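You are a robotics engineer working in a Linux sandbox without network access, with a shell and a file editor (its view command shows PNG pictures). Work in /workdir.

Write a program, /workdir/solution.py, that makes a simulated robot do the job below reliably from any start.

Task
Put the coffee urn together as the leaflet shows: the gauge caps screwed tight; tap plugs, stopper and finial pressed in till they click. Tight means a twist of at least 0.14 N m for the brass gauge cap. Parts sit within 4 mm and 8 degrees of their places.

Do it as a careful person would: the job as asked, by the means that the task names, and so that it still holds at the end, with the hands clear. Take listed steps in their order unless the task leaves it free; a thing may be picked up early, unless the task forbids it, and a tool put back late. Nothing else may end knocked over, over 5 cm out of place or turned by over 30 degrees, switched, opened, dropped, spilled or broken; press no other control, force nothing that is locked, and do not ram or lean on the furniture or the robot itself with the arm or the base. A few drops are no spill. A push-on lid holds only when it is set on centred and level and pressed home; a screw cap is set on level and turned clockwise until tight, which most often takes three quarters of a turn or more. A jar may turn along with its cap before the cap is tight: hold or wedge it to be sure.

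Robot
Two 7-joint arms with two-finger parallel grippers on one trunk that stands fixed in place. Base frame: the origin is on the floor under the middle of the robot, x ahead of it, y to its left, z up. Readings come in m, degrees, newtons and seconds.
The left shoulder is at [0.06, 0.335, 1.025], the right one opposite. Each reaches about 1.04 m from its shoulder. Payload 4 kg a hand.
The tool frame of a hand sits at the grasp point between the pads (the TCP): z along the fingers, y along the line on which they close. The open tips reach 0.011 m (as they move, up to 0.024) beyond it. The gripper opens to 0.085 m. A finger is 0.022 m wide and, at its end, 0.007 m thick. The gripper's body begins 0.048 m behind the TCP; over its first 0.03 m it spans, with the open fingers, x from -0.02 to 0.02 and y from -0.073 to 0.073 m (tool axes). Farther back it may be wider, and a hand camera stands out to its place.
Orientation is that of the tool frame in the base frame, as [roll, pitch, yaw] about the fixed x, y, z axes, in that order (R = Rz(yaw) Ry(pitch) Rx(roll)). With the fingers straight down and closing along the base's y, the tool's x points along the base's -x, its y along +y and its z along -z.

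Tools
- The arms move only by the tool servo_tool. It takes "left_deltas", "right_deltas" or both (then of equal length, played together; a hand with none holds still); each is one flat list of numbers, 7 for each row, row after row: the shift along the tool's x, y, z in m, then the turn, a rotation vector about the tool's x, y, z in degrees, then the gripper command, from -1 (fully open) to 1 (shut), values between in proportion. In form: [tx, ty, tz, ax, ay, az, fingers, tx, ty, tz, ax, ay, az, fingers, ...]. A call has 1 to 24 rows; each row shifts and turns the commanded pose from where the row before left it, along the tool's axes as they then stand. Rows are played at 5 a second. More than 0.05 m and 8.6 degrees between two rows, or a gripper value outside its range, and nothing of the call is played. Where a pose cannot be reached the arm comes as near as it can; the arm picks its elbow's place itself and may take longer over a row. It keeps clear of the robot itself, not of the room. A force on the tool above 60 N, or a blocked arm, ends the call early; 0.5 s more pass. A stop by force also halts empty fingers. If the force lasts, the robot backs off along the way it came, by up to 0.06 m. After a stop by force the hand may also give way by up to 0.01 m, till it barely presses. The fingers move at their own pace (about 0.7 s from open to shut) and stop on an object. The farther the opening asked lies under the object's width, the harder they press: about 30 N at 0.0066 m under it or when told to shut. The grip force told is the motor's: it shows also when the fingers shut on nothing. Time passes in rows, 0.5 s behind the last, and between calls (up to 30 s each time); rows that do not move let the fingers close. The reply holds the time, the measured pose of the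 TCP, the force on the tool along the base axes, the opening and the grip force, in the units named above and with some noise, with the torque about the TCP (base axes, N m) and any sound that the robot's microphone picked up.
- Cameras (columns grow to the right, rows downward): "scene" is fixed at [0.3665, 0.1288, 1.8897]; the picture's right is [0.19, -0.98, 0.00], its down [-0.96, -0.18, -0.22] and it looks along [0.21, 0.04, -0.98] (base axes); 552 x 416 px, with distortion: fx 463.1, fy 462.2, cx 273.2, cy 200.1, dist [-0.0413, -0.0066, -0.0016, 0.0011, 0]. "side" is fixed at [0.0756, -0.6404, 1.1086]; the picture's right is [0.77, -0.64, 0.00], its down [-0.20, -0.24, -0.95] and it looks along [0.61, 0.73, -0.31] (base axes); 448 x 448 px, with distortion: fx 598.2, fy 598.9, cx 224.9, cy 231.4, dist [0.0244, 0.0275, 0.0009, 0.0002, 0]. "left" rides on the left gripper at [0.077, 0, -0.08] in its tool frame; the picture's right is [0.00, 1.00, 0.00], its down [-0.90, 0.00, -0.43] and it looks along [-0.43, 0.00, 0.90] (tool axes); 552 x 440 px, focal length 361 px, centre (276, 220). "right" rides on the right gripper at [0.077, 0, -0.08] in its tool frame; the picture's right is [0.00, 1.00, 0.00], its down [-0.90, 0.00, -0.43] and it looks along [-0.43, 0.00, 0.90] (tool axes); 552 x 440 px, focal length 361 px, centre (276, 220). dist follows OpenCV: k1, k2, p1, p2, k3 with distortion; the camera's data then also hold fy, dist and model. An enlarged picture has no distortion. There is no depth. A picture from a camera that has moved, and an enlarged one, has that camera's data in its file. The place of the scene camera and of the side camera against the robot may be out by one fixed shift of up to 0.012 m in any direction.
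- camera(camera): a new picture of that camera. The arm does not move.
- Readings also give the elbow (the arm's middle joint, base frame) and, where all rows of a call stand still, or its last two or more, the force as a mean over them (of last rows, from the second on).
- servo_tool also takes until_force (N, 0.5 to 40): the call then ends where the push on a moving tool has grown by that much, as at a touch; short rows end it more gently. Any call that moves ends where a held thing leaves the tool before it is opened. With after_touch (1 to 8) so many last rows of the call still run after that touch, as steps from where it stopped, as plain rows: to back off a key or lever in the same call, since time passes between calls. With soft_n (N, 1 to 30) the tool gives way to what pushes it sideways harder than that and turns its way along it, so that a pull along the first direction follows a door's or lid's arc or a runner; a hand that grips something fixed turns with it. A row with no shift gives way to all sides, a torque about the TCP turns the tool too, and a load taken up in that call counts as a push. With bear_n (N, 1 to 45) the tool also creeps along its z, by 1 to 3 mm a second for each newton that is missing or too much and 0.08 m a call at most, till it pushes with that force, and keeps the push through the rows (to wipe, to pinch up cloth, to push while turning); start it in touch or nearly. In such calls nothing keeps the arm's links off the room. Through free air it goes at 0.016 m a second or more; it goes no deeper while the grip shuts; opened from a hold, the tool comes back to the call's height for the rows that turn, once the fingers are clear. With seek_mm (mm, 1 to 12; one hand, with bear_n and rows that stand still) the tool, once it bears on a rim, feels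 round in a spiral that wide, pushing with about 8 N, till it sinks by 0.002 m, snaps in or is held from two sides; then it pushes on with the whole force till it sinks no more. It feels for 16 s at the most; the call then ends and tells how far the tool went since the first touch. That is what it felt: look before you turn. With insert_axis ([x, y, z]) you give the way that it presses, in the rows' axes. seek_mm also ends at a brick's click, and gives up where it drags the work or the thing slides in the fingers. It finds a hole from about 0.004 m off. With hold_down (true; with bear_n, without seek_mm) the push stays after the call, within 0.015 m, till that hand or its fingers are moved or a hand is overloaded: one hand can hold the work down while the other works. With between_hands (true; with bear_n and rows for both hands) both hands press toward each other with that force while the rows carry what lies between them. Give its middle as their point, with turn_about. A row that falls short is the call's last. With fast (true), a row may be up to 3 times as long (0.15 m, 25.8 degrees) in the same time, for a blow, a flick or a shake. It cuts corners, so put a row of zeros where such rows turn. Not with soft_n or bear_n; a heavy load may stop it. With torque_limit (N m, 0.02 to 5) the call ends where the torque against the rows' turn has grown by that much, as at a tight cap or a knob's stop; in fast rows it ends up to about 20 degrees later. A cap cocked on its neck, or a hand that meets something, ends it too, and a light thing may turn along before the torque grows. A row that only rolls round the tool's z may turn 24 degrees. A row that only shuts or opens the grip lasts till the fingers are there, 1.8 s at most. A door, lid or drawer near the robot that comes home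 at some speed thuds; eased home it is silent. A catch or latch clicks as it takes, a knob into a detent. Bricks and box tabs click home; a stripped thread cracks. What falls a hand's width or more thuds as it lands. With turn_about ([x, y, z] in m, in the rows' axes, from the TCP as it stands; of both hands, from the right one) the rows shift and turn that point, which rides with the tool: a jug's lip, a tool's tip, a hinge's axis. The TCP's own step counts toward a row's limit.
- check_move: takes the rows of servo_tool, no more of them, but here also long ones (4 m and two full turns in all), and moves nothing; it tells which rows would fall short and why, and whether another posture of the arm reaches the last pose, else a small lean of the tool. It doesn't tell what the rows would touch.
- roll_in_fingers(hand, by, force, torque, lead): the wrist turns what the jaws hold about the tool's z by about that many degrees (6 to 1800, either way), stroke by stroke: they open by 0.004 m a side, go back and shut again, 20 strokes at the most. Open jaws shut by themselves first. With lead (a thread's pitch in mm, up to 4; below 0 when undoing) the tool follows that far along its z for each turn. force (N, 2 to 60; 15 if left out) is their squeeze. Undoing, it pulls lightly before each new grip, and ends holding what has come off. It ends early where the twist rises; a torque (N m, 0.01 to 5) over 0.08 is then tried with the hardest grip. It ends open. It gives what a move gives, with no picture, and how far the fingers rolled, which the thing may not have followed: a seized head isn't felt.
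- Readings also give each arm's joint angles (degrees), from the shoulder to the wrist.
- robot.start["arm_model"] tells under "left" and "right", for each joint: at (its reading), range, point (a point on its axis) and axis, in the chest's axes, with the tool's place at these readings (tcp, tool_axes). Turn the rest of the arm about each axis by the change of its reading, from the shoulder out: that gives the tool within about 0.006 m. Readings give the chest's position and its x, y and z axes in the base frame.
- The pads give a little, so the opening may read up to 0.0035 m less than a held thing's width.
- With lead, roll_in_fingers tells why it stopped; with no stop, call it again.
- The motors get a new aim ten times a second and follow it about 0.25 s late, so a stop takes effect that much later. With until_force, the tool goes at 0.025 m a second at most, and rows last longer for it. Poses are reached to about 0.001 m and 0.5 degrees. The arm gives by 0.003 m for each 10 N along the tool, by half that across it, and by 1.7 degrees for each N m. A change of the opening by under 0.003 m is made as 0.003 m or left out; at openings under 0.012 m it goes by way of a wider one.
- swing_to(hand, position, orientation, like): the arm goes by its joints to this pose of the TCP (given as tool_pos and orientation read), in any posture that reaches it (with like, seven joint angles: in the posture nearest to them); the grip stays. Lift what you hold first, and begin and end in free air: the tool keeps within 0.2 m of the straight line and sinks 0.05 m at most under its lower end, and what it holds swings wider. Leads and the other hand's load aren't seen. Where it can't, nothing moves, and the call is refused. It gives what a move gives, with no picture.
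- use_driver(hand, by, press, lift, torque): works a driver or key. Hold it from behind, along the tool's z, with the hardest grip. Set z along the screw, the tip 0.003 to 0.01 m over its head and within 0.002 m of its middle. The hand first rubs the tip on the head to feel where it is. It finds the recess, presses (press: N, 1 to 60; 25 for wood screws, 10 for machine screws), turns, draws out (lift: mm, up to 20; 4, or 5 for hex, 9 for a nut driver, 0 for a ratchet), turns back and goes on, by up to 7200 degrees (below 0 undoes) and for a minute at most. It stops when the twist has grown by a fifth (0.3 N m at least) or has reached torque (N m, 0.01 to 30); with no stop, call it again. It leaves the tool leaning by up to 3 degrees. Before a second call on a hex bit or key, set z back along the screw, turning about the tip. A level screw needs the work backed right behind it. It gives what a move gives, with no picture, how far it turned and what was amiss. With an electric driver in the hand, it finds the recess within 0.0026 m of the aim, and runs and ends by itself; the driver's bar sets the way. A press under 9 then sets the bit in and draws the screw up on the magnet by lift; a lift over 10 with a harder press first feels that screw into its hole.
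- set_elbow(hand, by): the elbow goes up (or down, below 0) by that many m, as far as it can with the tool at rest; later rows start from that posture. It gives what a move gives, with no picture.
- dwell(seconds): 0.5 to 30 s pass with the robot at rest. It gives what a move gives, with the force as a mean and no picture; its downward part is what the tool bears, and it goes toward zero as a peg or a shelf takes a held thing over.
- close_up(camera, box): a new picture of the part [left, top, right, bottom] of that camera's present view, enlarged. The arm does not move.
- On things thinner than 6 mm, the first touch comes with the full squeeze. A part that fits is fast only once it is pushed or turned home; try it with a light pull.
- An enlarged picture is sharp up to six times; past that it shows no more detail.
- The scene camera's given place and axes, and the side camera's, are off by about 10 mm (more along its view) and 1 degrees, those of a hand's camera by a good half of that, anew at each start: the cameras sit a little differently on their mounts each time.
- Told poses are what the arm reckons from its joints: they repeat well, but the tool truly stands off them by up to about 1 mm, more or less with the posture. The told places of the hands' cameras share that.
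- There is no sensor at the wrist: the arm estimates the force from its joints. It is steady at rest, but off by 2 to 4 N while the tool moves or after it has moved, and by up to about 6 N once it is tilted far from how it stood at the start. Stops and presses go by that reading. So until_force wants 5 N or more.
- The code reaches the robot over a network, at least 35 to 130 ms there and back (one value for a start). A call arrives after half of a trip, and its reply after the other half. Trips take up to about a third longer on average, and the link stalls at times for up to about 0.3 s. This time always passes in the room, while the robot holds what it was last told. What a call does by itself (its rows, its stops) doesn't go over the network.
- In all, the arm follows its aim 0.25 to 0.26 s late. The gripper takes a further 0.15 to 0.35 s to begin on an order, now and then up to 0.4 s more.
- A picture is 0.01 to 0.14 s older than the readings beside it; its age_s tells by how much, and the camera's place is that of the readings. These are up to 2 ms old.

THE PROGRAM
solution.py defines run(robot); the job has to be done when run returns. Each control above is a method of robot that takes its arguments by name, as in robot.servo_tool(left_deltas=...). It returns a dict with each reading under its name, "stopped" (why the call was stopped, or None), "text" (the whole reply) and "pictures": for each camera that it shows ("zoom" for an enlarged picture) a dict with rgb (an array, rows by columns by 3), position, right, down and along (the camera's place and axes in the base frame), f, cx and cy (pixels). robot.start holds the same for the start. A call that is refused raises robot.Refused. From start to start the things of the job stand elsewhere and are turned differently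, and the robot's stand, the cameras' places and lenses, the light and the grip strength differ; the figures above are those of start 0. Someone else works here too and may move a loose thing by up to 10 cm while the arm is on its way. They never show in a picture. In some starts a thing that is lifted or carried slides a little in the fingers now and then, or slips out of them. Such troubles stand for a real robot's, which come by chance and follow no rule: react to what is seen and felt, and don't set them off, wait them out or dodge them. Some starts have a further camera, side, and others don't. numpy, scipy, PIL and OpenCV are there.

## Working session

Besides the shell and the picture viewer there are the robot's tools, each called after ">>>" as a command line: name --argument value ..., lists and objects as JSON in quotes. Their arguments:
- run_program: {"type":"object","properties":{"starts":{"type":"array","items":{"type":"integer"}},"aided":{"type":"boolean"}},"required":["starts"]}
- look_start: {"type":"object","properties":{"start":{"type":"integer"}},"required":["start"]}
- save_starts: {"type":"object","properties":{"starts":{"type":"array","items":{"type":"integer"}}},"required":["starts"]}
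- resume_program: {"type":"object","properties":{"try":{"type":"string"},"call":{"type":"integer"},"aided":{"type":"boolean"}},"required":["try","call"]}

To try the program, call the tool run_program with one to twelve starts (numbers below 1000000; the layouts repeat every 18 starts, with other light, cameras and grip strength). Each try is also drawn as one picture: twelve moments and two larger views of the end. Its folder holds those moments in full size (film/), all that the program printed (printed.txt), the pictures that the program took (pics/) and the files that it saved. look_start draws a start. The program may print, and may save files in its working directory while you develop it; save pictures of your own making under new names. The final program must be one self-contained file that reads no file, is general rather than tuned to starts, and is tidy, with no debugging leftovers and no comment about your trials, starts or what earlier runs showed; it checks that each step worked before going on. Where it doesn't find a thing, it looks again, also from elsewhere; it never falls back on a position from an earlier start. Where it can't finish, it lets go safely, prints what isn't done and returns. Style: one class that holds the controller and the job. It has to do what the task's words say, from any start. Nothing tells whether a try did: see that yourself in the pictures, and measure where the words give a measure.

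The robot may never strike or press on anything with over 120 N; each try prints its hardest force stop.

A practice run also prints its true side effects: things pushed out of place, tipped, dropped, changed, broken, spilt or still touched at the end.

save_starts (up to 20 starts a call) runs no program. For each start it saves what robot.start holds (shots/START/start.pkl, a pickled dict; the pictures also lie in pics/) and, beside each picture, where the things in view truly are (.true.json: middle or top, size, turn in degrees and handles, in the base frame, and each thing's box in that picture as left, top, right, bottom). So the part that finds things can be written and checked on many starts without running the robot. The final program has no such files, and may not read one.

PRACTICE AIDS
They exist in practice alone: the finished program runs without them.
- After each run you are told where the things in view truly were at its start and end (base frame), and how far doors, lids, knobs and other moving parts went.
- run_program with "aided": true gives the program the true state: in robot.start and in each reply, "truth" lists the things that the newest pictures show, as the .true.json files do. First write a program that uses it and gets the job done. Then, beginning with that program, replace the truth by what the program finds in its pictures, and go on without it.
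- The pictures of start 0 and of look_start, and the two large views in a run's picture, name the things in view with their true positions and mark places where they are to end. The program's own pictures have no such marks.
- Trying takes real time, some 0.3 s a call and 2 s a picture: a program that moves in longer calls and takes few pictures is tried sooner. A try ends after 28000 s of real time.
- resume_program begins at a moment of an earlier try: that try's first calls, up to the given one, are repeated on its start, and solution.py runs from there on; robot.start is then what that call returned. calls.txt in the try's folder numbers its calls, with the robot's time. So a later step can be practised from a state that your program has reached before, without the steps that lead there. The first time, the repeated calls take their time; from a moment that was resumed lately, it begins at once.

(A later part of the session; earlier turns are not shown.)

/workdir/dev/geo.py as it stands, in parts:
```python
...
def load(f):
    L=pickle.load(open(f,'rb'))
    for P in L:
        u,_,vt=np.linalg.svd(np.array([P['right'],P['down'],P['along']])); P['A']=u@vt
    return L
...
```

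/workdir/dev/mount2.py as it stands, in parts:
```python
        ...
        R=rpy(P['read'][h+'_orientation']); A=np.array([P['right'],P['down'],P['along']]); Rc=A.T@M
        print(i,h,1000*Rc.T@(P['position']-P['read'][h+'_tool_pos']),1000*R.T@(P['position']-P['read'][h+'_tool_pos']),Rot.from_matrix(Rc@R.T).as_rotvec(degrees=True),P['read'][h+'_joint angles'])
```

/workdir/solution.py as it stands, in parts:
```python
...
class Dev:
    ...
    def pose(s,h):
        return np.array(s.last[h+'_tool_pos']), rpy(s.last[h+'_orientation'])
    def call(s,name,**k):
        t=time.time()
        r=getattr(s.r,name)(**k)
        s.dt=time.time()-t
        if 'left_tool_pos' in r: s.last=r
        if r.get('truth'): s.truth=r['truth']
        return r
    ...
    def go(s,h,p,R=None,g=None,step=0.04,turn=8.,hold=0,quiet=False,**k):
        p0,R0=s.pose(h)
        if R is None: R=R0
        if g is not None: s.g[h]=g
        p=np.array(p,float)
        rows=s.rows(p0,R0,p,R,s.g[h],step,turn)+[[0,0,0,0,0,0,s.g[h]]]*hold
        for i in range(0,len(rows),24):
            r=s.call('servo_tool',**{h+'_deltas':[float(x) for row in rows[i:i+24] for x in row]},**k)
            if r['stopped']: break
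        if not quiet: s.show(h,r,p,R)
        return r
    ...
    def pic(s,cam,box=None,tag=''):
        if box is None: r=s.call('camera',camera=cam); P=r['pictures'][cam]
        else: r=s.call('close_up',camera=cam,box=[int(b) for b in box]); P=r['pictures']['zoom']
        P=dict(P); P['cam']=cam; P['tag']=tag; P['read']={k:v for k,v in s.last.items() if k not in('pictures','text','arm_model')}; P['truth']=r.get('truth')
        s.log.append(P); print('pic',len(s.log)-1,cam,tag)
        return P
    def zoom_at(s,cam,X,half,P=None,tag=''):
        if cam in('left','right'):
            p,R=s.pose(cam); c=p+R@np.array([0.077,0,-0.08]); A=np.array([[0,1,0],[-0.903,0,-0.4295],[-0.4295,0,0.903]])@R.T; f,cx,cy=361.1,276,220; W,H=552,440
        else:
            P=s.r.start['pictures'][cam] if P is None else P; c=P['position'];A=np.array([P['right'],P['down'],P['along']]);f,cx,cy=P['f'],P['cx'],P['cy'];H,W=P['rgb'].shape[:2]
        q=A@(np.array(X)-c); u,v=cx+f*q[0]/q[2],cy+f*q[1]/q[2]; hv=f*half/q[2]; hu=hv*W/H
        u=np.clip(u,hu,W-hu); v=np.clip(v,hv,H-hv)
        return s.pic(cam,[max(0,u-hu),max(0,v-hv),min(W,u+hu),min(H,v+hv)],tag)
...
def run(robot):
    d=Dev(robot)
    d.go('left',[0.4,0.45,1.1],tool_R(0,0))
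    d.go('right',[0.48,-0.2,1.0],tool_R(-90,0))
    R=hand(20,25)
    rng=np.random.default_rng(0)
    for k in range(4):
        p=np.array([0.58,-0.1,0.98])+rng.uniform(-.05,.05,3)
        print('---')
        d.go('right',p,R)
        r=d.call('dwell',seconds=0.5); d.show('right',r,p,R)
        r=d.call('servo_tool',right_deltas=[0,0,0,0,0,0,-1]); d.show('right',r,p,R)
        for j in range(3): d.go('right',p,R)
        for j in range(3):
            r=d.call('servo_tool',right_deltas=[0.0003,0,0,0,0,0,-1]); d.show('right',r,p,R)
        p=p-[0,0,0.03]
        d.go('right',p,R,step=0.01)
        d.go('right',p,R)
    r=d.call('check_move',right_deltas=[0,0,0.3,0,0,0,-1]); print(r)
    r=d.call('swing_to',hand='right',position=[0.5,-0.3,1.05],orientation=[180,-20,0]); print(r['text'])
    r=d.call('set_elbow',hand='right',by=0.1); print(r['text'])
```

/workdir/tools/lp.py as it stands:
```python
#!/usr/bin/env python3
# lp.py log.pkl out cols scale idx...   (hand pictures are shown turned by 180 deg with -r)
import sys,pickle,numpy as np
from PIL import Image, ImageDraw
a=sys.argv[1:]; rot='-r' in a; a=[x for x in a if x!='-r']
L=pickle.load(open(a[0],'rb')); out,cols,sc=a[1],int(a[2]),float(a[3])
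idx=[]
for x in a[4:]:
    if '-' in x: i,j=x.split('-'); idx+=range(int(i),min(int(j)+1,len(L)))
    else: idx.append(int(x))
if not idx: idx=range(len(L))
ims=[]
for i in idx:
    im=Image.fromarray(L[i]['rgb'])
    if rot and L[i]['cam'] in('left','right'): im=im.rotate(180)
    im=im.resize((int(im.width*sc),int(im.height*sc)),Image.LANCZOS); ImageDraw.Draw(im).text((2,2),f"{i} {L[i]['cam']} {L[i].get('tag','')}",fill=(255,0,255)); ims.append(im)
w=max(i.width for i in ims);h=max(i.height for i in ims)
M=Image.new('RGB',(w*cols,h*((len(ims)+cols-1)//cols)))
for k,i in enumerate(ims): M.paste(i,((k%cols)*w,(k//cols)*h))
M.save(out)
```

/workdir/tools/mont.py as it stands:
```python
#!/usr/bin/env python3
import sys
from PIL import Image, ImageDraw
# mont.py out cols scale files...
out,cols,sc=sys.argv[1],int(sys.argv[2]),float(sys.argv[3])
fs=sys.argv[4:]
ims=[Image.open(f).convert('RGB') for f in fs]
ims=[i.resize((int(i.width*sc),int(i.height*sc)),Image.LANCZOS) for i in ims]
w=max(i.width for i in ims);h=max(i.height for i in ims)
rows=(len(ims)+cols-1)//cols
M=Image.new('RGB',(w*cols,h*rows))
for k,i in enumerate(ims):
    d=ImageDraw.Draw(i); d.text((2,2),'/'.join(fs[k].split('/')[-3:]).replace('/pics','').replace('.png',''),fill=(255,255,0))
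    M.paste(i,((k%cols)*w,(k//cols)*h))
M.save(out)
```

View /workdir/start0/pics/000_scene.png

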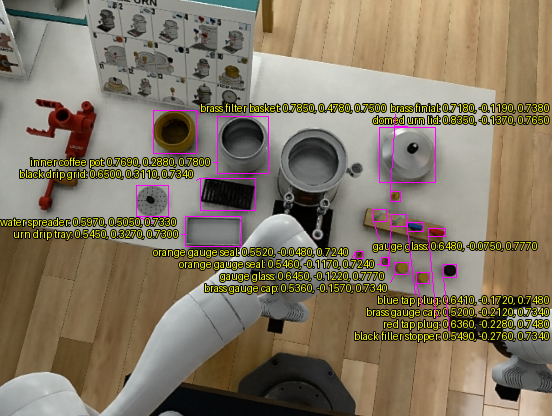

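View /workdir/start0/pics/000_side.png

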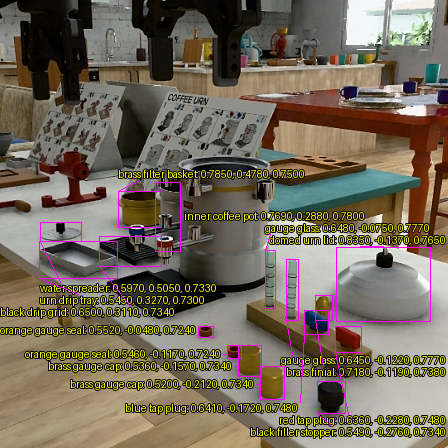

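```bash
cd /workdir; ls v | head -50; ls runs/001_start0/pics runs/003_start0/pics | head -60; cat shots/0/pics/000_scene.true.json | head -80; cat dev/t3.py; python3 -c "
import pickle,numpy as np
p=pickle.load(open('dev/urn2.pkl','rb'))
print(p)"
```

```text
a.png
b.png
runs/001_start0/pics:
000_left.json
000_left.png
000_right.json
000_right.png
000_scene.json
000_scene.png
000_side.json
000_side.png
001_zoom.json
001_zoom.png
002_zoom.json
002_zoom.png
003_zoom.json
003_zoom.png
004_zoom.json
004_zoom.png
005_zoom.json
005_zoom.png
006_zoom.json
006_zoom.png
007_zoom.json
007_zoom.png
008_zoom.json
008_zoom.png
009_zoom.json
009_zoom.png

runs/003_start0/pics:
000_left.json
000_left.png
000_right.json
000_right.png
000_scene.json
000_scene.png
000_side.json
000_side.png
003_left.json
003_left.png
004_zoom.json
004_zoom.png
005_zoom.json
005_zoom.png
006_zoom.json
006_zoom.png
007_zoom.json
007_zoom.png
008_zoom.json
008_zoom.png
009_zoom.json
009_zoom.png
011_zoom.json
011_zoom.png
012_zoom.json
012_zoom.png
013_zoom.json
013_zoom.png
014_scene.json
014_scene.png
016_left.json
{"time_s": 0.0, "things": [{"name": "inner coffee pot", "centre": [0.769, 0.288, 0.78], "size": [0.126, 0.126, 0.12], "yaw": -90.0, "tilt": 0, "foot_top_z": [0.72, 0.84], "box": [217, 116, 268, 173]}, {"name": "brass filter basket", "centre": [0.785, 0.478, 0.75], "size": [0.112, 0.112, 0.061], "yaw": -98.0, "tilt": 0, "foot_top_z": [0.72, 0.781], "box": [153, 110, 196, 153]}, {"name": "water spreader", "centre": [0.597, 0.505, 0.733], "size": [0.083, 0.083, 0.026], "yaw": -81.0, "tilt": 0, "foot_top_z": [0.72, 0.746], "box": [136, 185, 168, 216]}, {"name": "domed urn lid", "centre": [0.835, -0.137, 0.765], "size": [0.14, 0.14, 0.091], "yaw": -102.0, "tilt": 0, "foot_top_z": [0.72, 0.811], "box":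 [379, 127, 435, 182]}, {"name": "urn drip tray", "centre": [0.545, 0.327, 0.73], "size": [0.14, 0.072, 0.02], "yaw": -81.0, "tilt": 0, "foot_top_z": [0.72, 0.74], "box": [185, 216, 241, 246]}, {"name": "black drip grid", "centre": [0.65, 0.311, 0.734], "size": [0.132, 0.064, 0.028], "yaw": -90.0, "tilt": 0, "foot_top_z": [0.72, 0.748], "box": [200, 178, 255, 210]}, {"name": "gauge glass", "centre": [0.648, -0.075, 0.777], "size": [0.012, 0.012, 0.105], "yaw": -95.0, "tilt": 0, "foot_top_z": [0.725, 0.83], "box": [373, 209, 386, 221]}, {"name": "orange gauge seal", "centre": [0.552, -0.048, 0.724], "size": [0.019, 0.019, 0.009], "yaw": -111.0, "tilt": 0, "foot_top_z": [0.72, 0.729], "box": [355, 251, 363, 258]}, {"name": "gauge glass", "centre": [0.645, -0.122, 0.777], "size": [0.012, 0.012, 0.105], "yaw": -95.0, "tilt": 0, "foot_top_z": [0.725, 0.83], "box": [391, 214, 406, 226]}, {"name": "orange gauge seal", "centre": [0.546, -0.117, 0.724], "size": [0.019, 0.019, 0.009], "yaw": -94.0, "tilt": 0, "foot_top_z": [0.72, 0.729], "box": [381, 257, 389, 265]}, {"name": "brass finial", "centre": [0.718, -0.119, 0.738], "size": [0.025, 0.025, 0.037], "yaw": -112.0, "tilt": 0, "foot_top_z": [0.72, 0.757], "box": [390, 191, 400, 201]}, {"name": "brass gauge cap", "centre": [0.536, -0.157, 0.734], "size": [0.028, 0.028, 0.028], "yaw": -94.0, "tilt": 0, "foot_top_z": [0.72, 0.748], "box": [394, 262, 408, 274]}, {"name": "blue tap plug", "centre": [0.641, -0.172, 0.748], "size": [0.036, 0.017, 0.042], "yaw": -95.0, "tilt": 0, "foot_top_z": [0.727, 0.769], "box": [407, 222, 423, 231]}, {"name": "brass gauge cap", "centre": [0.52, -0.212, 0.734], "size": [0.028, 0.028, 0.028], "yaw": -87.0, "tilt": 0, "foot_top_z": [0.72, 0.748], "box": [416, 272, 429, 283]}, {"name": "red tap plug",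 "centre": [0.636, -0.228, 0.748], "size": [0.036, 0.017, 0.042], "yaw": -95.0, "tilt": 0, "foot_top_z": [0.727, 0.769], "box": [428, 228, 445, 236]}, {"name": "black filler stopper", "centre": [0.549, -0.276, 0.734], "size": [0.03, 0.03, 0.028], "yaw": -121.0, "tilt": 0, "foot_top_z": [0.72, 0.748], "box": [443, 264, 456, 277]}]}from geo import *
L=load('runs/004_start0/log.pkl')
x=np.r_[-.004,-.0043,.0023,np.radians([-.08,.65,.72])]
p=dict(x=716,y=109.5,yaw=0,zr=916,rr=76.5,rr2=73.5,rr3=71.5,zr3=914,zd=908,rm=57,rm2=54.5,zm=905.5,gx=95,gy=40,zu=916,ru=9.5,ru2=8,ru3=6.7,zu3=914.5,zl=836,rl=10.3,rl2=8.7,tx=150,ty=40,zt=829.3,rt=12,rt2=7.7,rt3=6.3,zt3=828,fx=0,fy=100,zf=907,rf=15,rf2=12.2,rf3=10.7,zf3=905.5,px=189,py=77,zp=724,pb=61,zw=732,pw=109,z0=720,rc=11,zc=903,zc2=888)
p={k:v/1000 for k,v in p.items()}
def model(p,c):
    o=[]
    for n,r,z in[('rim','rr','zr'),('rim2','rr2','zr'),('rim3','rr3','zr3'),('m','rm','zd'),('m2','rm2','zm')]: o.append((n,circ([0,0,p[z]],p[r],96)))
    for s in(-1,1):
        for n,r,z in[('u','ru','zu'),('u2','ru2','zu'),('u3','ru3','zu3'),('l','rl','zl'),('l2','rl2','zl')]: o.append((n,circ([-p['gx'],s*p['gy'],p[z]],p[r],32)))
        for n,r,z in[('t','rt','zt'),('t2','rt2','zt'),('t3','rt3','zt3')]: o.append((n,circ([-p['tx'],s*p['ty'],p[z]],p[r],32)))
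    for n,r,z in[('f','rf','zf'),('f2','rf2','zf'),('f3','rf3','zf3')]: o.append((n,circ([p['fx'],-p['fy'],p[z]],p[r],32)))
    R=Rot.from_euler('z',p['yaw']).as_matrix()
    return [(n,(X@R.T+[p['x'],p['y'],0],T@R.T)) for n,(X,T) in o]
free=[k for k in p if k not in('px','py','zp','pb','zw','pw','z0','rc','zc','zc2')]
if __name__=='__main__':
    views=[(L[i],i//6) for i in range(54) if i%6 in(1,2,3,5)]
    p,x,e,G=fitmodel(views,model,p,['x','y','yaw','zr','zu','zl','zt','zf','gx','gy','tx','ty','fx','fy'],x,[.0015,.001,.001,.0007])
    p,x,e,G=fitmodel(views,model,p,free,x,[.0007,.0007,.0005,.0005])
    pickle.dump((p,x,e),open('dev/urn0.pkl','wb'))
    tile([overlay(L[i],x,model(p,None),e[i//6],1.15) for i in(1,2,3,13,14,15,31,32,44)],3,'v/a.png')
({'x': np.float64(0.7154024268747448), 'y': np.float64(0.10884071356736176), 'yaw': np.float64(-0.001205964379669561), 'zr': np.float64(0.9181131544515007), 'rr': np.float64(0.07642004364327168), 'rr2': np.float64(0.07317202116207754), 'rr3': np.float64(0.07154965580338521), 'zr3': np.float64(0.9165814520147015), 'zd': np.float64(0.9103128274754947), 'rm': np.float64(0.0578249497480585), 'rm2': np.float64(0.05566242846186832), 'zm': np.float64(0.9078780589198382), 'gx': 0.094, 'gy': 0.04, 'zu': np.float64(0.9153910402985463), 'ru': np.float64(0.009588359961815063), 'ru2': np.float64(0.007879164212906745), 'ru3': np.float64(0.006617263529381525), 'zu3': np.float64(0.9139128379309375), 'zl': np.float64(0.8364616842564209), 'rl': np.float64(0.01061797526874929), 'rl2': np.float64(0.008646727115107477), 'tx': 0.15, 'ty': 0.04, 'zt': np.float64(0.8286495274989221), 'rt': np.float64(0.012191917388095132), 'rt2': np.float64(0.00765275386691945), 'rt3': np.float64(0.006560617652839371), 'zt3': np.float64(0.8271127408029721), 'fx':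 0, 'fy': 0.099, 'zf': np.float64(0.9061092403988035), 'rf': np.float64(0.014990338919160892), 'rf2': np.float64(0.012271772232471417), 'rf3': np.float64(0.011151173242201613), 'zf3': np.float64(0.9046732934682392), 'px': np.float64(0.1900002624170935), 'py': np.float64(0.07663878760183211), 'zp': np.float64(0.723881700733009), 'pb': 0.06154899999999999, 'zw': np.float64(0.7320742662092822), 'pw': 0.10998099999999998, 'z0': np.float64(0.7215333232197231), 'rc': np.float64(0.011614954431879243), 'zc': np.float64(0.9034193686844005), 'zc2': 0.888342}, array([-0.0045857 , -0.00542385,  0.00243061,  0.00038848,  0.01025146,
        0.01055203]), array([[ 2.03321787e-04,  9.13476987e-05, -6.17548346e-05],
       [ 5.63521660e-05,  1.20036062e-04,  2.75438894e-04],
       [ 2.35186829e-04, -6.05088122e-05, -1.07386783e-05],
       [ 2.09526190e-04,  8.77274999e-05, -2.20178547e-04],
       [-1.16094935e-04,  1.50912977e-04, -7.87339502e-05],
       [-1.03832116e-04, -1.57251031e-04,  1.64084885e-04],
       [ 1.89966155e-04, -1.29677685e-04,  4.44754819e-04],
       [-2.26274663e-05,  3.99941251e-05,  5.59801548e-06],
       [-6.51798454e-04, -1.42573665e-04, -5.18634763e-04]]))
```

```bash
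cd /workdir; ls runs/003_start0/pics | grep png | tr '\n' ' '; python3 tools/mont.py v/a.png 3 0.9 runs/003_start0/pics/00[4-9]_zoom.png;  python3 tools/lp.py runs/004_start0/log.pkl v/b.png 3 0.9 -r 0 12 30 42 48 121
```

```text
000_left.png 000_right.png 000_scene.png 000_side.png 003_left.png 004_zoom.png 005_zoom.png 006_zoom.png 007_zoom.png 008_zoom.png 009_zoom.png 011_zoom.png 012_zoom.png 013_zoom.png 014_scene.png 016_left.png 
```

View /workdir/v/a.png

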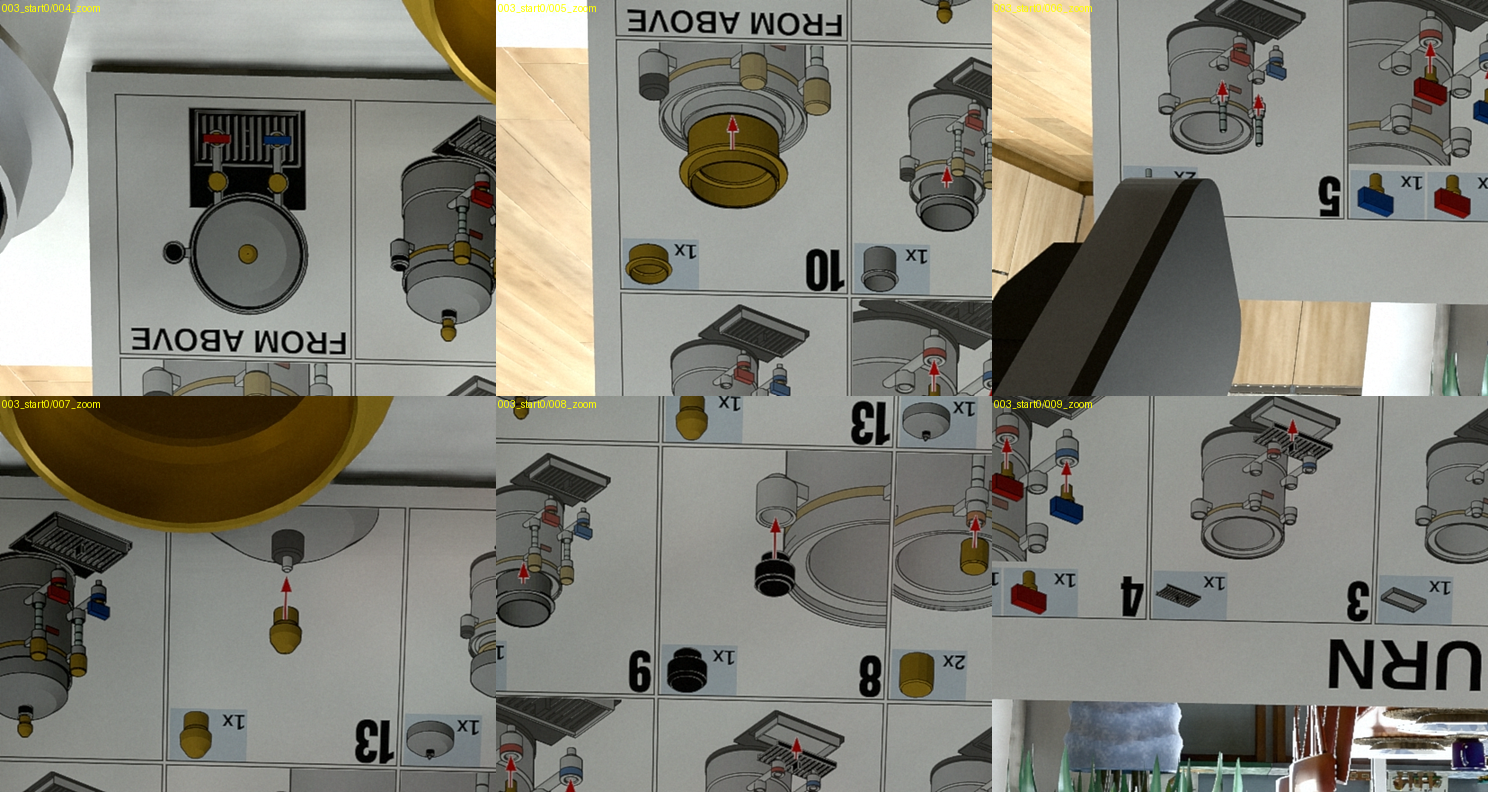

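View /workdir/v/b.png

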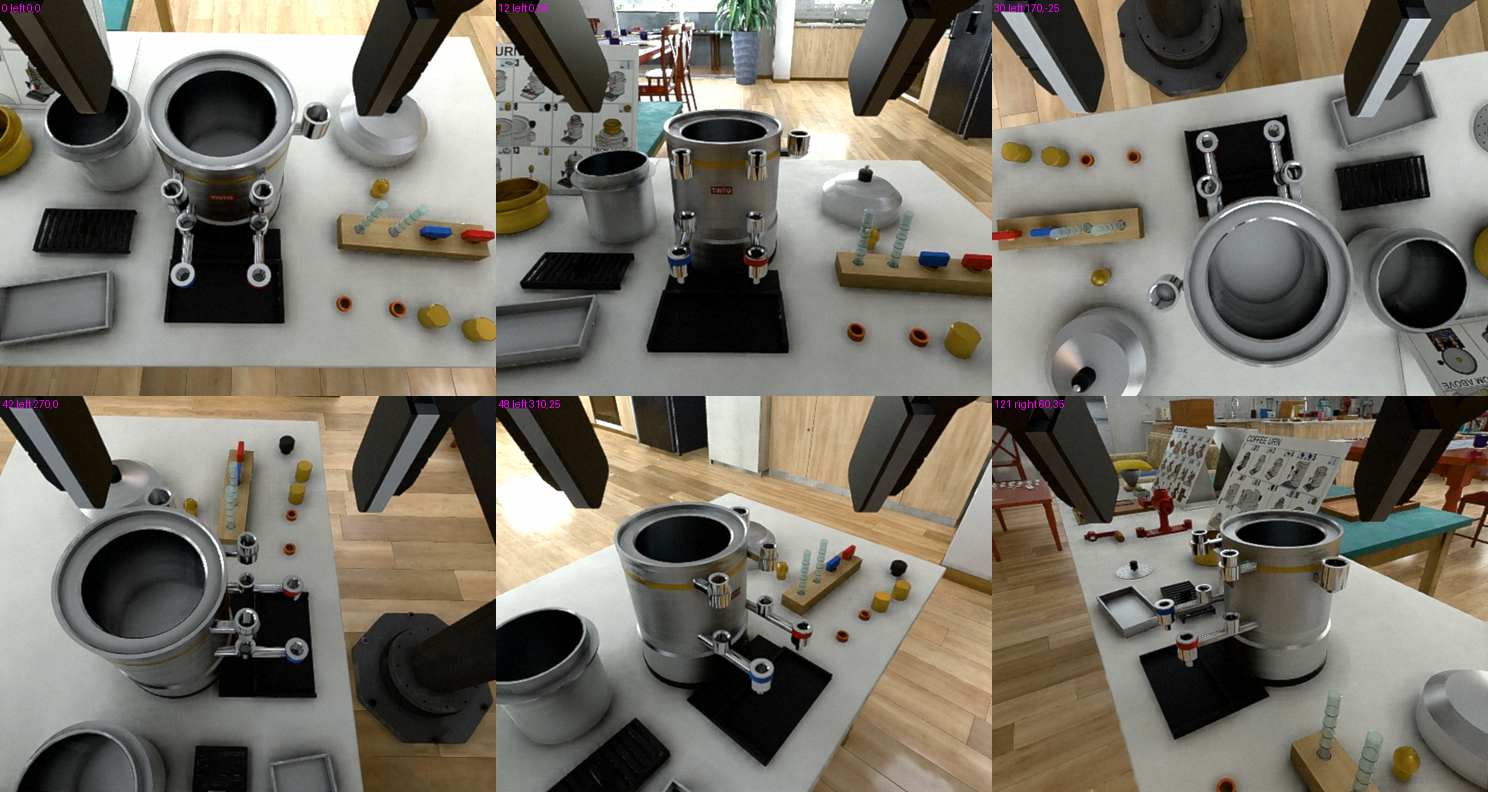

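```bash
cd /workdir; python3 -c "
import pickle
L=pickle.load(open('runs/004_start0/log.pkl','rb'))
print([(i,P['tag']) for i,P in enumerate(L) if 54<=i<=120])"; python3 tools/lp.py runs/004_start0/log.pkl v/a.png 6 0.5 -r 56-85
```

```text
[(54, ''), (55, ''), (56, '270,0'), (57, ''), (58, ''), (59, ''), (60, ''), (61, ''), (62, '180,-25'), (63, ''), (64, ''), (65, ''), (66, ''), (67, ''), (68, '90,0'), (69, ''), (70, ''), (71, ''), (72, ''), (73, ''), (74, '0,0'), (75, ''), (76, ''), (77, ''), (78, ''), (79, ''), (80, '0,45'), (81, ''), (82, ''), (83, ''), (84, ''), (85, ''), (86, '0,0'), (87, ''), (88, ''), (89, ''), (90, ''), (91, ''), (92, ''), (93, '0,45'), (94, ''), (95, ''), (96, ''), (97, ''), (98, ''), (99, ''), (100, '50,35'), (101, ''), (102, ''), (103, ''), (104, ''), (105, ''), (106, ''), (107, '90,0'), (108, ''), (109, ''), (110, ''), (111, ''), (112, ''), (113, ''), (114, '180,-25'), (115, ''), (116, ''), (117, ''), (118, ''), (119, ''), (120, '')]
```

View /workdir/v/a.png

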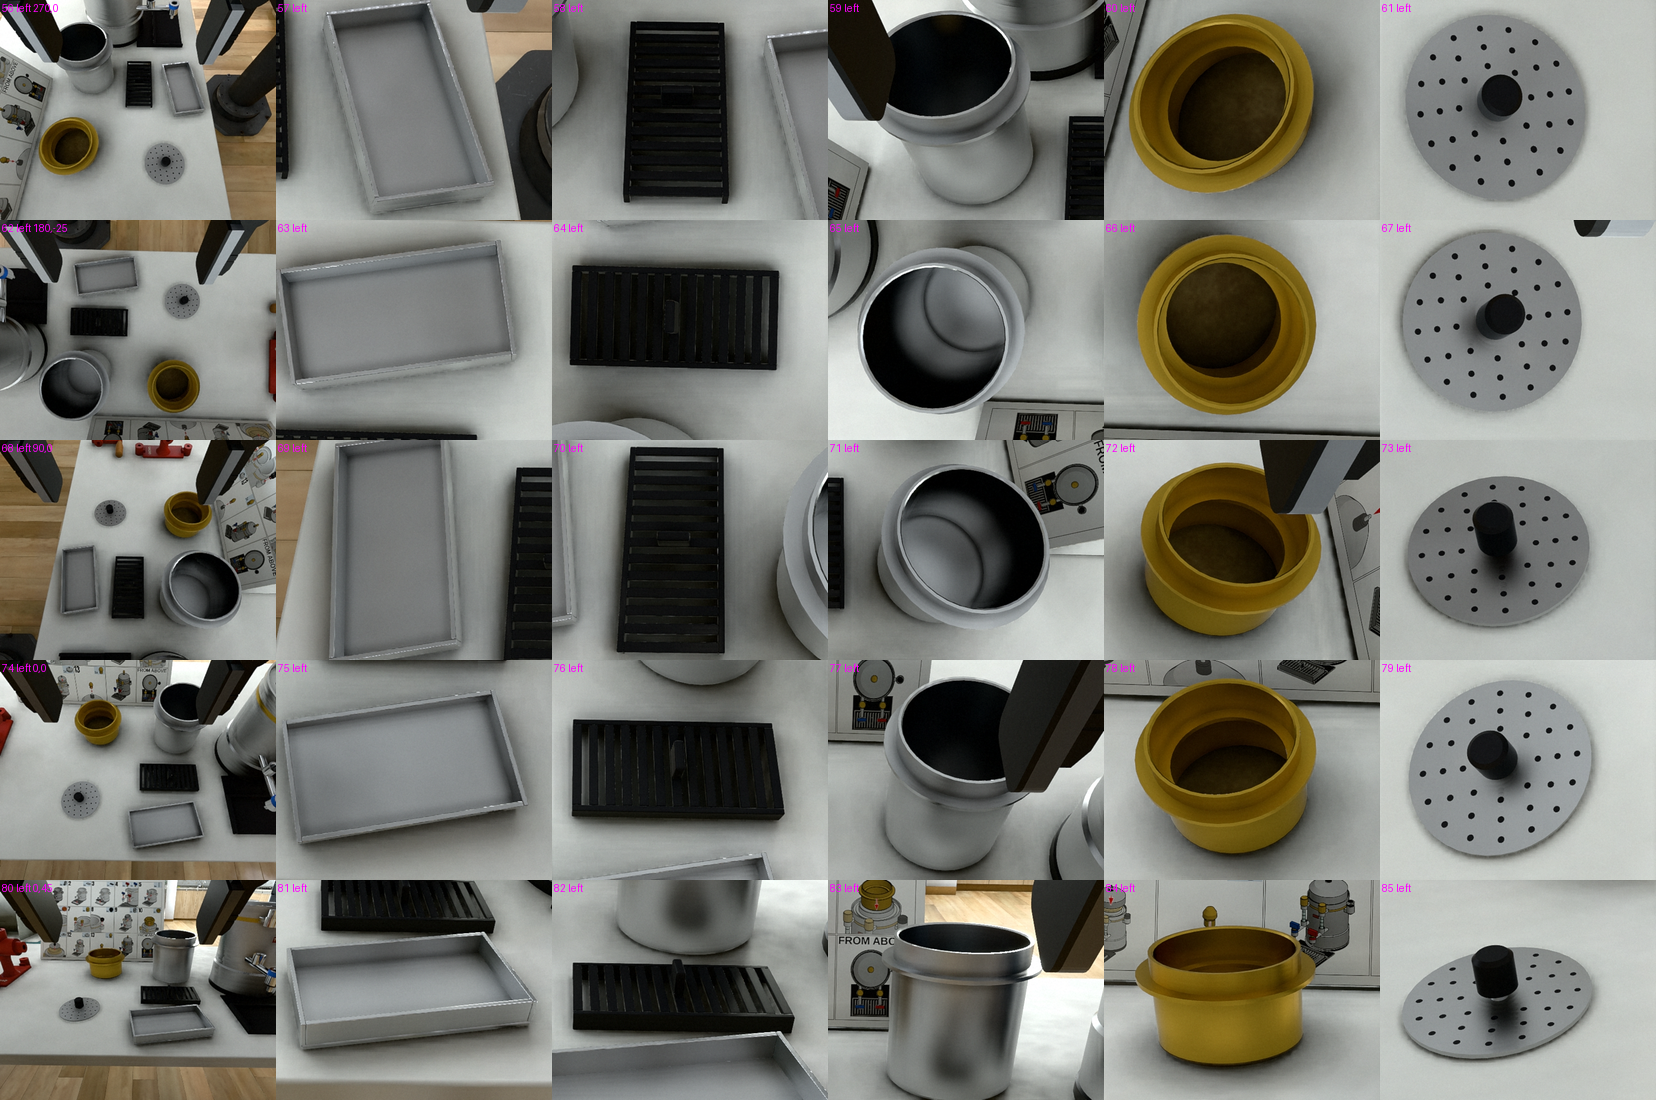

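```bash
cd /workdir; cat > dev/b2.py <<'EOF'
import numpy as np, pickle, time, os, cv2
from scipy.spatial.transform import Rotation as Rot
np.set_printoptions(precision=4,suppress=True,linewidth=200)
def rpy(o): return Rot.from_euler('xyz', o, degrees=True).as_matrix()
def hand(yaw,tilt,roll=0.):
    """heading yaw, fingers tilted toward the heading, camera on top/far side"""
    return (Rot.from_euler('z',yaw,degrees=True)*Rot.from_euler('y',-tilt,degrees=True)*Rot.from_euler('x',roll,degrees=True)).as_matrix()@np.diag([1.,-1,-1])
def tip(w): return 0.0243-0.05715*(1-np.sqrt(1-((w/2-0.0062)/0.05715)**2))
def hd(yaw): return np.array([np.cos(np.radians(yaw)),np.sin(np.radians(yaw)),0])
def grasp(xy,zlow,yaw,tilt,w,a=0.003):
    R=hand(yaw,tilt)
    return np.array([xy[0],xy[1],zlow])-a*hd(yaw)-R@np.array([-0.011,0,tip(w)]),R
def look_pose(target,dist,R):
    cam=np.array(target)-dist*(R@np.array([-0.4295,0,0.903]))
    return cam-R@np.array([0.077,0,-0.08]),R
Z=np.array([0,0,1.])
def U(x,y,z): return np.array([0.7154+x/1000,0.1088+y/1000,0.72+z/1000])
class Dev:
    def __init__(s, robot):
        s.r=robot; s.last=robot.start; s.log=[]; s.dt=0
        s.g={h:-1. for h in('left','right')}
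        s.truth=robot.start.get('truth'); s.cmd={}
        for h in('left','right'): s.sync(h)
    def sync(s,h): s.cmd[h]=s.pose(h)
    def pose(s,h):
        return np.array(s.last[h+'_tool_pos']), rpy(s.last[h+'_orientation'])
    def call(s,name,**k):
        t=time.time()
        r=getattr(s.r,name)(**k)
        s.dt=time.time()-t
        if 'left_tool_pos' in r: s.last=r
        if r.get('truth'): s.truth=r['truth']
        return r
    def rows(s,p0,R0,p1,R1,g,step=0.04,turn=8.,n=None):
        rv=Rot.from_matrix(R0.T@R1).as_rotvec()
        if n is None: n=int(max(1,np.ceil(np.linalg.norm(p1-p0)/step),np.ceil(np.degrees(np.linalg.norm(rv))/turn)))
        return [[*((R0@Rot.from_rotvec(rv*i/n).as_matrix()).T@(p1-p0)/n),*np.degrees(rv/n),g] for i in range(n)]
    def go(s,h,p=None,R=None,w=None,d=None,step=0.04,turn=8.,hold=0,quiet=False,**k):
        p0,R0=s.cmd[h]
        if R is None: R=R0
        if p is None: p=p0
        if d is not None: p=p+np.array(d)
        if w is not None: s.g[h]=float(np.clip(1-2*w/0.085,-1,1))
        p=np.array(p,float)
        rows=s.rows(p0,R0,p,R,s.g[h],step,turn)+[[0,0,0,0,0,0,s.g[h]]]*hold
        s.cmd[h]=(p,R)
        for i in range(0,len(rows),24):
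            r=s.call('servo_tool',**{h+'_deltas':[float(x) for row in rows[i:i+24] for x in row]},**k)
            if r['stopped']: break
        if not quiet or r['stopped']: s.show(h,r,p,R)
        if r['stopped'] or 'bear_n' in k or 'soft_n' in k or 'out of reach' in r['text']: s.sync(h)
        return r
    def swing(s,h,p,R,like=None):
        k={} if like is None else dict(like=like)
        r=s.call('swing_to',hand=h,position=[float(x) for x in p],orientation=[float(x) for x in Rot.from_matrix(R).as_euler('xyz',degrees=True)],**k)
        s.cmd[h]=(np.array(p,float),R); s.show(h,r,p,R); print('   joints',r[h+'_joint angles']); return r
    def show(s,h,r,p=None,R=None):
        p1,R1=s.pose(h)
        e='' if p is None else f"e{np.round((p1-p)*1000,1)}{np.round(Rot.from_matrix(R1@R.T).as_rotvec(degrees=True),1)}"
        extra=[l for l in r['text'].split('\n') if not l.startswith(('left_','right_','chest','t:'))]
        print(f"t={r['t']:.1f} {h[0]} {p1} {e} F={r[h+'_wrist_force']} T={r[h+'_ft_torque']} w={r[h+'_width']} gf={r[h+'_gripper_force']} {extra or ''}".replace(', ',','))
    def grip(s,h,w,**k): return s.go(h,w=w,**k)
    def dwell(s,h,t=0.5):
        r=s.call('dwell',seconds=t); s.show(h,r,*s.cmd[h]); return r
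    def pic(s,cam,box=None,tag=''):
        if box is None: r=s.call('camera',camera=cam); P=r['pictures'][cam]
        else: r=s.call('close_up',camera=cam,box=[int(b) for b in box]); P=r['pictures']['zoom']
        P=dict(P); P['cam']=cam; P['tag']=tag; P['read']={k:v for k,v in s.last.items() if k not in('pictures','text','arm_model')}; P['truth']=r.get('truth')
        s.log.append(P)
        return P
    def zoom_at(s,cam,X,half,tag=''):
        if cam in('left','right'):
            p,R=s.pose(cam); c=p+R@np.array([0.077,0,-0.08]); A=np.array([[0,1,0],[-0.903,0,-0.4295],[-0.4295,0,0.903]])@R.T; f,cx,cy=361.1,276,220; W,H=552,440
        else:
            P=pickle.load(open('/workdir/shots/0/start.pkl','rb'))['pictures'][cam]; c=P['position'];A=np.array([P['right'],P['down'],P['along']]);f,cx,cy=P['f'],P['cx'],P['cy'];H,W=P['rgb'].shape[:2]
        q=A@(np.array(X)-c); u,v=cx+f*q[0]/q[2],cy+f*q[1]/q[2]; hv=min(f*half/q[2],H/2); hu=hv*W/H
        u=np.clip(u,hu,W-hu); v=np.clip(v,hv,H-hv)
        return s.pic(cam,[max(0,u-hu),max(0,v-hv),min(W,u+hu),min(H,v+hv)],tag)
    def things(s,name): return [t for t in s.truth if name in t['name']]
    def tell(s,*names):
        for n in names:
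            for t in s.things(n): print('  ',t['name'],np.round((np.array(t['centre'])-U(0,0,0))*1000,1),t['yaw'],t['tilt'],t['foot_top_z'])
    def save(s,name='log.pkl'):
        pickle.dump(s.log,open(name,'wb'))
def run(robot):
    d=Dev(robot)
    try: job(d)
    finally: d.save()
EOF
cat > dev/m1.py <<'EOF'
def job(d):
    T={t['name']:t for t in d.truth}
    rng=np.random.default_rng(0)
    d.go('right',[0.45,-0.3,1.05],hand(-90+180,0)); d.go('right',[0.45,-0.3,1.05],hand(0,20))
    for k in range(10):
        d.go('right',np.array([0.55,-0.2,1.0])+rng.uniform(-.05,.05,3),hand(rng.uniform(-30,30),rng.uniform(0,30)))
    d.go('right',[0.45,-0.3,1.05],hand(0,20))
    t=T['urn drip tray']; yaw=t['yaw']+90; c=np.array(t['centre'])
    # heading +-90: closing along x
    R=hand(yaw-90,0)
    p=c-hd(yaw)*0.0345; p[2]=0.72+0.008+tip(0.003)
    d.go('left',p+0.15*Z,R,w=0.025)
    d.pic('left')
    d.go('left',p+0.03*Z); d.go('left',p,step=0.01)
    d.grip('left',0)
    d.pic('left'); d.zoom_at('side',c,0.08)
    d.go('left',d=0.05*Z,step=0.02); d.dwell('left')
    d.pic('left'); d.tell('tray'); d.zoom_at('side',c+0.05*Z,0.08)
    R=hand(-90,0); q=U(-150-34.5,0,4+8)+tip(0.003)*Z
    d.go('left',q+[-0.075,0,0.03],R)
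    d.pic('left'); d.tell('tray'); d.zoom_at('side',U(-170,0,30),0.1)
    d.go('left',q+[-0.075,0,0.003],R)
    d.pic('left'); d.tell('tray')
    d.go('left',q+[-0.01,0,0.002],R,until_force=10)
    d.pic('left'); d.tell('tray'); d.zoom_at('side',U(-170,0,30),0.1)
    d.go('left',d=[0.02,0,0],step=0.002,until_force=8); d.dwell('left')
    d.pic('left'); d.tell('tray')
    d.go('left',d=[-0.001,0,0]); d.dwell('left')
    d.go('left',d=[0,0,-0.01],step=0.002,until_force=6); d.dwell('left')
    d.grip('left',0.02)
    d.go('left',d=0.03*Z); d.go('left',d=[-0.05,0,0.1])
    d.pic('left'); d.tell('tray'); d.zoom_at('side',U(-170,0,30),0.1)
EOF
cat dev/b2.py dev/m1.py > solution.py
```

```text
(no output)
```

>>> run_program --starts '[0]' --aided true

```text
start 0: the program ran to its end; ended at 52 s after 44 calls; force stops 0; side effects: none; picture: runs/007_start0/film.png
truly, at the start (base frame, m): inner coffee pot middle [0.769, 0.288, 0.78], turned -90.0 degrees; brass filter basket middle [0.785, 0.478, 0.75], turned -98.0 degrees; water spreader middle [0.597, 0.505, 0.733], turned -81.0 degrees; domed urn lid middle [0.835, -0.137, 0.765], turned -102.0 degrees; urn drip tray middle [0.545, 0.327, 0.73], turned -81.0 degrees; black drip grid middle [0.65, 0.311, 0.734], turned -90.0 degrees; gauge glass middle [0.648, -0.075, 0.777], turned -95.0 degrees; orange gauge seal middle [0.552, -0.048, 0.724], turned -111.0 degrees; gauge glass middle [0.645, -0.122, 0.777], turned -95.0 degrees; orange gauge seal middle [0.546, -0.117, 0.724], turned -94.0 degrees; brass finial middle [0.718, -0.119, 0.738], turned -112.0 degrees; brass gauge cap middle [0.536, -0.157, 0.734], turned -94.0 degrees; blue tap plug middle [0.641, -0.172, 0.748], turned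 -95.0 degrees; brass gauge cap middle [0.52, -0.212, 0.734], turned -87.0 degrees; red tap plug middle [0.636, -0.228, 0.748], turned -95.0 degrees; black filler stopper middle [0.549, -0.276, 0.734], turned -121.0 degrees
truly, at the end (base frame, m): inner coffee pot middle [0.769, 0.288, 0.78], turned -90.0 degrees; brass filter basket middle [0.785, 0.478, 0.75], turned -98.0 degrees; water spreader middle [0.597, 0.505, 0.733], turned -81.0 degrees; domed urn lid middle [0.835, -0.137, 0.765], turned -102.0 degrees; urn drip tray middle [0.566, 0.109, 0.734], turned -90.0 degrees; black drip grid middle [0.65, 0.311, 0.734], turned -90.0 degrees; gauge glass middle [0.648, -0.075, 0.777], turned -95.0 degrees; orange gauge seal middle [0.552, -0.048, 0.724], turned -111.0 degrees; gauge glass middle [0.645, -0.122, 0.777], turned -95.0 degrees; orange gauge seal middle [0.546, -0.117, 0.724], turned -94.0 degrees; brass finial middle [0.718, -0.119, 0.738], turned -112.0 degrees; brass gauge cap middle [0.536, -0.157, 0.734], turned -94.0 degrees; blue tap plug middle [0.641, -0.172, 0.748], turned -95.0 degrees; brass gauge cap middle [0.52, -0.212, 0.734], turned -87.0 degrees; red tap plug middle [0.636, -0.228, 0.748], turned -95.0 degrees; black filler stopper middle [0.549, -0.276, 0.734], turned -121.0 degrees
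]"]
   urn drip tray [-224.4    0.2   44. ] -90.0 0 [0.754, 0.774]
t=36.4 l [0.4558 0.1088 0.7594] e[-0.1  0.   0.3][-0.2 -0.  -0. ] F=[-0.8,-1.8,-1.1] T=[-0.04,-0.1,-0.09] w=0.0027 gf=25.8 ["left joints allow a turn about the tool's z of: [170.0,-290.0]"]
   urn drip tray [-224.4    0.2   17. ] -90.0 0 [0.727, 0.747]
t=39.8 l [0.5207 0.1091 0.7583] e[-0.2  0.3  0.2][-0.2 -0.   0.1] F=[-0.2,-0.9,-2.9] T=[-0.1,0.04,-0.07] w=0.0027 gf=25.0 ["left joints allow a turn about the tool's z of: [160.0,-290.0]"]
   urn drip tray [-159.4    0.2   16. ] -90.0 0 [0.726, 0.746]
t=42.7 l [0.5311 0.1087 0.7588] e[-9.8 -0.1  0.7][ 0.   0.2 -0.1] F=[-0.7,1.8,-1.8] T=[-0.45,-0.02,0.08] w=0.0027 gf=24.8 ["left joints allow a turn about the tool's z of: [160.0,-290.0]","stopped in row 10 (left hand): the force on the tool changed by as much as was asked; the commanded pose now lies on the row's line,as far along as the tool got"]
t=43.8 l [0.5311 0.1086 0.7588] e[ 0.  -0.1  0. ][0. 0. 0.] F=[-0.7,1.7,-1.8] T=[-0.41,-0.06,0.08] w=0.0027 gf=25.5 
   urn drip tray [-148.4    0.2   16. ] -90.0 0 [0.726, 0.746]
t=44.8 l [0.5304 0.1085 0.7582] e[ 0.3 -0.2 -0.6][-0.  -0.1 -0. ] F=[-0.7,0.8,-1.3] T=[-0.42,-0.17,-0.2] w=0.0027 gf=25.2 ["left joints allow a turn about the tool's z of: [160.0,-290.0]"]
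t=45.9 l [0.5303 0.1085 0.7583] e[ 0.2 -0.2 -0.5][0. 0. 0.] F=[-0.8,0.9,-1.4] T=[-0.43,-0.18,-0.2] w=0.0027 gf=24.6 
t=47.5 l [0.5304 0.1086 0.7562] e[ 0.3 -0.1  7.4][-0.1 -0.1  0. ] F=[-1.1,0.5,-0.2] T=[-0.41,-0.31,0.09] w=0.0027 gf=25.7 ["left joints allow a turn about the tool's z of: [160.0,-290.0]","stopped in row 5 (left hand): the force on the tool changed by as much as was asked; the commanded pose now lies on the row's line,as far along as the tool got"]
t=48.6 l [0.5303 0.1087 0.7563] e[-0.1  0.1  0.1][ 0.1 -0.   0. ] F=[-1.3,0.6,-0.6] T=[-0.3,-0.43,0.13] w=0.0027 gf=24.9 
t=49.8 l [0.5304 0.1086 0.7562] e[0. 0. 0.][0. 0. 0.] F=[-1.1,0.0,-0.2] T=[-0.24,-0.34,0.15] w=0.0201 gf=0.0 ["left joints allow a turn about the tool's z of: [160.0,-290.0]"]
t=50.6 l [0.5299 0.1086 0.7862] e[-0.5  0.   0. ][-0.  -0.1  0. ] F=[-0.4,0.1,-0.8] T=[-0.18,-0.26,-0.18] w=0.0201 gf=0.1 ["left joints allow a turn about the tool's z of: [160.0,-290.0]"]
t=51.9 l [0.4797 0.1089 0.8863] e[-0.7  0.3  0.1][-0.  -0.2  0. ] F=[-1.2,-0.8,-1.3] T=[0.02,-0.11,-0.01] w=0.0201 gf=0.1 ["left joints allow a turn about the tool's z of: [170.0,-290.0]"]
   urn drip tray [-149.4    0.2   14. ] -90.0 0 [0.724, 0.744]
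```

```bash
cd /workdir; sed -i "s/'chest','t:'))\]/'chest','t:')) and 'joints allow' not in l]/" dev/b2.py; sed 's/\["[a-z]* joints allow[^"]*"\]//' runs/007_start0/printed.txt | head -24; python3 tools/lp.py runs/007_start0/log.pkl v/a.png 5 0.6
```

```text
t=3.0 r [ 0.4503 -0.2996  1.0492] e[ 0.3  0.4 -0.8][0.2 0.4 0.1] F=[0.3,-0.1,0.0] T=[-0.18,0.15,0.05] w=0.0853 gf=0.0 
t=6.0 r [ 0.45   -0.2994  1.049 ] e[ 0.   0.6 -1. ][ 0.2  0.1 -0. ] F=[-0.8,1.4,1.8] T=[-0.25,-0.02,0.01] w=0.0853 gf=0.0 
t=8.0 r [ 0.5635 -0.2221  0.9539] e[-0.2  0.9 -0.2][-0.   0.1 -0.2] F=[-0.2,0.9,2.2] T=[-0.24,0.22,-0.17] w=0.0853 gf=0.1 
t=10.2 r [ 0.5913 -0.189   1.0214] e[ 0.   0.3 -1.5][ 0.1 -0.   0.1] F=[-0.6,0.7,1.0] T=[-0.23,0.04,-0.05] w=0.0853 gf=0.0 
t=12.4 r [ 0.5821 -0.2498  1.0354] e[ 0.5 -0.1 -0.3][-0.1 -0.1 -0.2] F=[-0.4,0.8,1.4] T=[-0.16,0.12,-0.22] w=0.0853 gf=0.1 
t=13.6 r [ 0.5173 -0.1632  1.0032] e[-0.3  0.5 -0.9][-0.1  0.  -0. ] F=[1.2,0.5,0.7] T=[-0.21,0.26,-0.08] w=0.0853 gf=0.1 
t=14.9 r [ 0.5024 -0.2376  1.0168] e[-0.4 -0.  -0.3][-0.3 -0.1 -0.1] F=[0.4,1.9,1.9] T=[-0.34,0.15,-0.12] w=0.0853 gf=0.1 
t=16.1 r [ 0.5386 -0.1497  1.0477] e[ 0.2  0.6 -0.4][ 0.1  0.2 -0.1] F=[-0.4,0.5,1.9] T=[-0.23,-0.01,-0.16] w=0.0853 gf=0.1 
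t=17.3 r [ 0.5688 -0.2099  0.9636] e[-0.   1.2  0.1][ 0.1 -0.   0. ] F=[0.1,0.1,1.6] T=[-0.01,0.1,-0.02] w=0.0853 gf=0.0 
t=18.5 r [ 0.5312 -0.2015  1.0388] e[ 0.2 -0.1 -0.1][ 0.2 -0.2  0.1] F=[1.4,-0.2,0.8] T=[-0.04,0.14,0.0] w=0.0853 gf=0.0 
t=20.2 r [ 0.5573 -0.2172  1.0088] e[ 0.1  0.6 -0.6][-0.1 -0.   0.1] F=[-0.1,-0.5,0.8] T=[-0.04,0.12,-0.09] w=0.0853 gf=0.1 
t=21.4 r [ 0.5892 -0.2273  1.0118] e[ 0.2 -0.  -0.5][0.1 0.2 0.2] F=[1.0,0.3,0.2] T=[-0.13,0.22,-0.21] w=0.0853 gf=0.1 
t=23.2 r [ 0.4498 -0.2995  1.0496] e[-0.2  0.5 -0.4][0.  0.  0.1] F=[-0.6,0.3,0.9] T=[-0.06,0.02,-0.1] w=0.0853 gf=0.1 
t=26.5 l [0.511  0.3214 0.9025] e[ 0.1 -0.2  0.4][-0.1 -0.  -0.1] F=[-0.1,-0.1,-0.9] T=[-0.26,-0.31,0.05] w=0.0252 gf=0.1 
t=27.8 l [0.5112 0.3209 0.7824] e[ 0.3 -0.7  0.3][-0.1 -0.  -0.3] F=[0.8,-1.3,-0.4] T=[-0.05,0.07,0.03] w=0.0252 gf=0.0 
t=29.2 l [0.5112 0.3214 0.7523] e[ 0.3 -0.2  0.2][-0.1 -0.  -0.3] F=[-1.1,1.1,-0.2] T=[-0.3,-0.23,0.2] w=0.0252 gf=0.1 
t=30.6 l [0.5112 0.3214 0.7522] e[ 0.3 -0.2  0.1][-0.1 -0.  -0.3] F=[-0.9,1.3,-0.2] T=[-0.4,-0.21,0.14] w=0.0027 gf=25.6 
t=32.1 l [0.5108 0.3217 0.8025] e[-0.1  0.1  0.4][-0.   0.1 -0.3] F=[1.4,0.2,-1.6] T=[-0.18,0.09,0.06] w=0.0027 gf=25.0 
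t=33.3 l [0.5109 0.3217 0.8027] e[-0.   0.1  0.6][-0.   0.1 -0.3] F=[1.0,0.1,-1.7] T=[-0.2,0.0,0.08] w=0.0027 gf=25.7 
   urn drip tray [-169.4  218.2   60. ] -81.0 0 [0.77, 0.791]
t=35.3 l [0.4561 0.1094 0.7863] e[0.2 0.6 0.2][-0.1 -0.   0.1] F=[-0.9,0.6,-2.0] T=[-0.35,-0.28,0.02] w=0.0027 gf=25.3 
   urn drip tray [-224.4    0.2   44. ] -90.0 0 [0.754, 0.774]
t=36.4 l [0.4558 0.1088 0.7594] e[-0.1  0.   0.3][-0.2 -0.  -0. ] F=[-0.8,-1.8,-1.1] T=[-0.04,-0.1,-0.09] w=0.0027 gf=25.8 
   urn drip tray [-224.4    0.2   17. ] -90.0 0 [0.727, 0.747]
```

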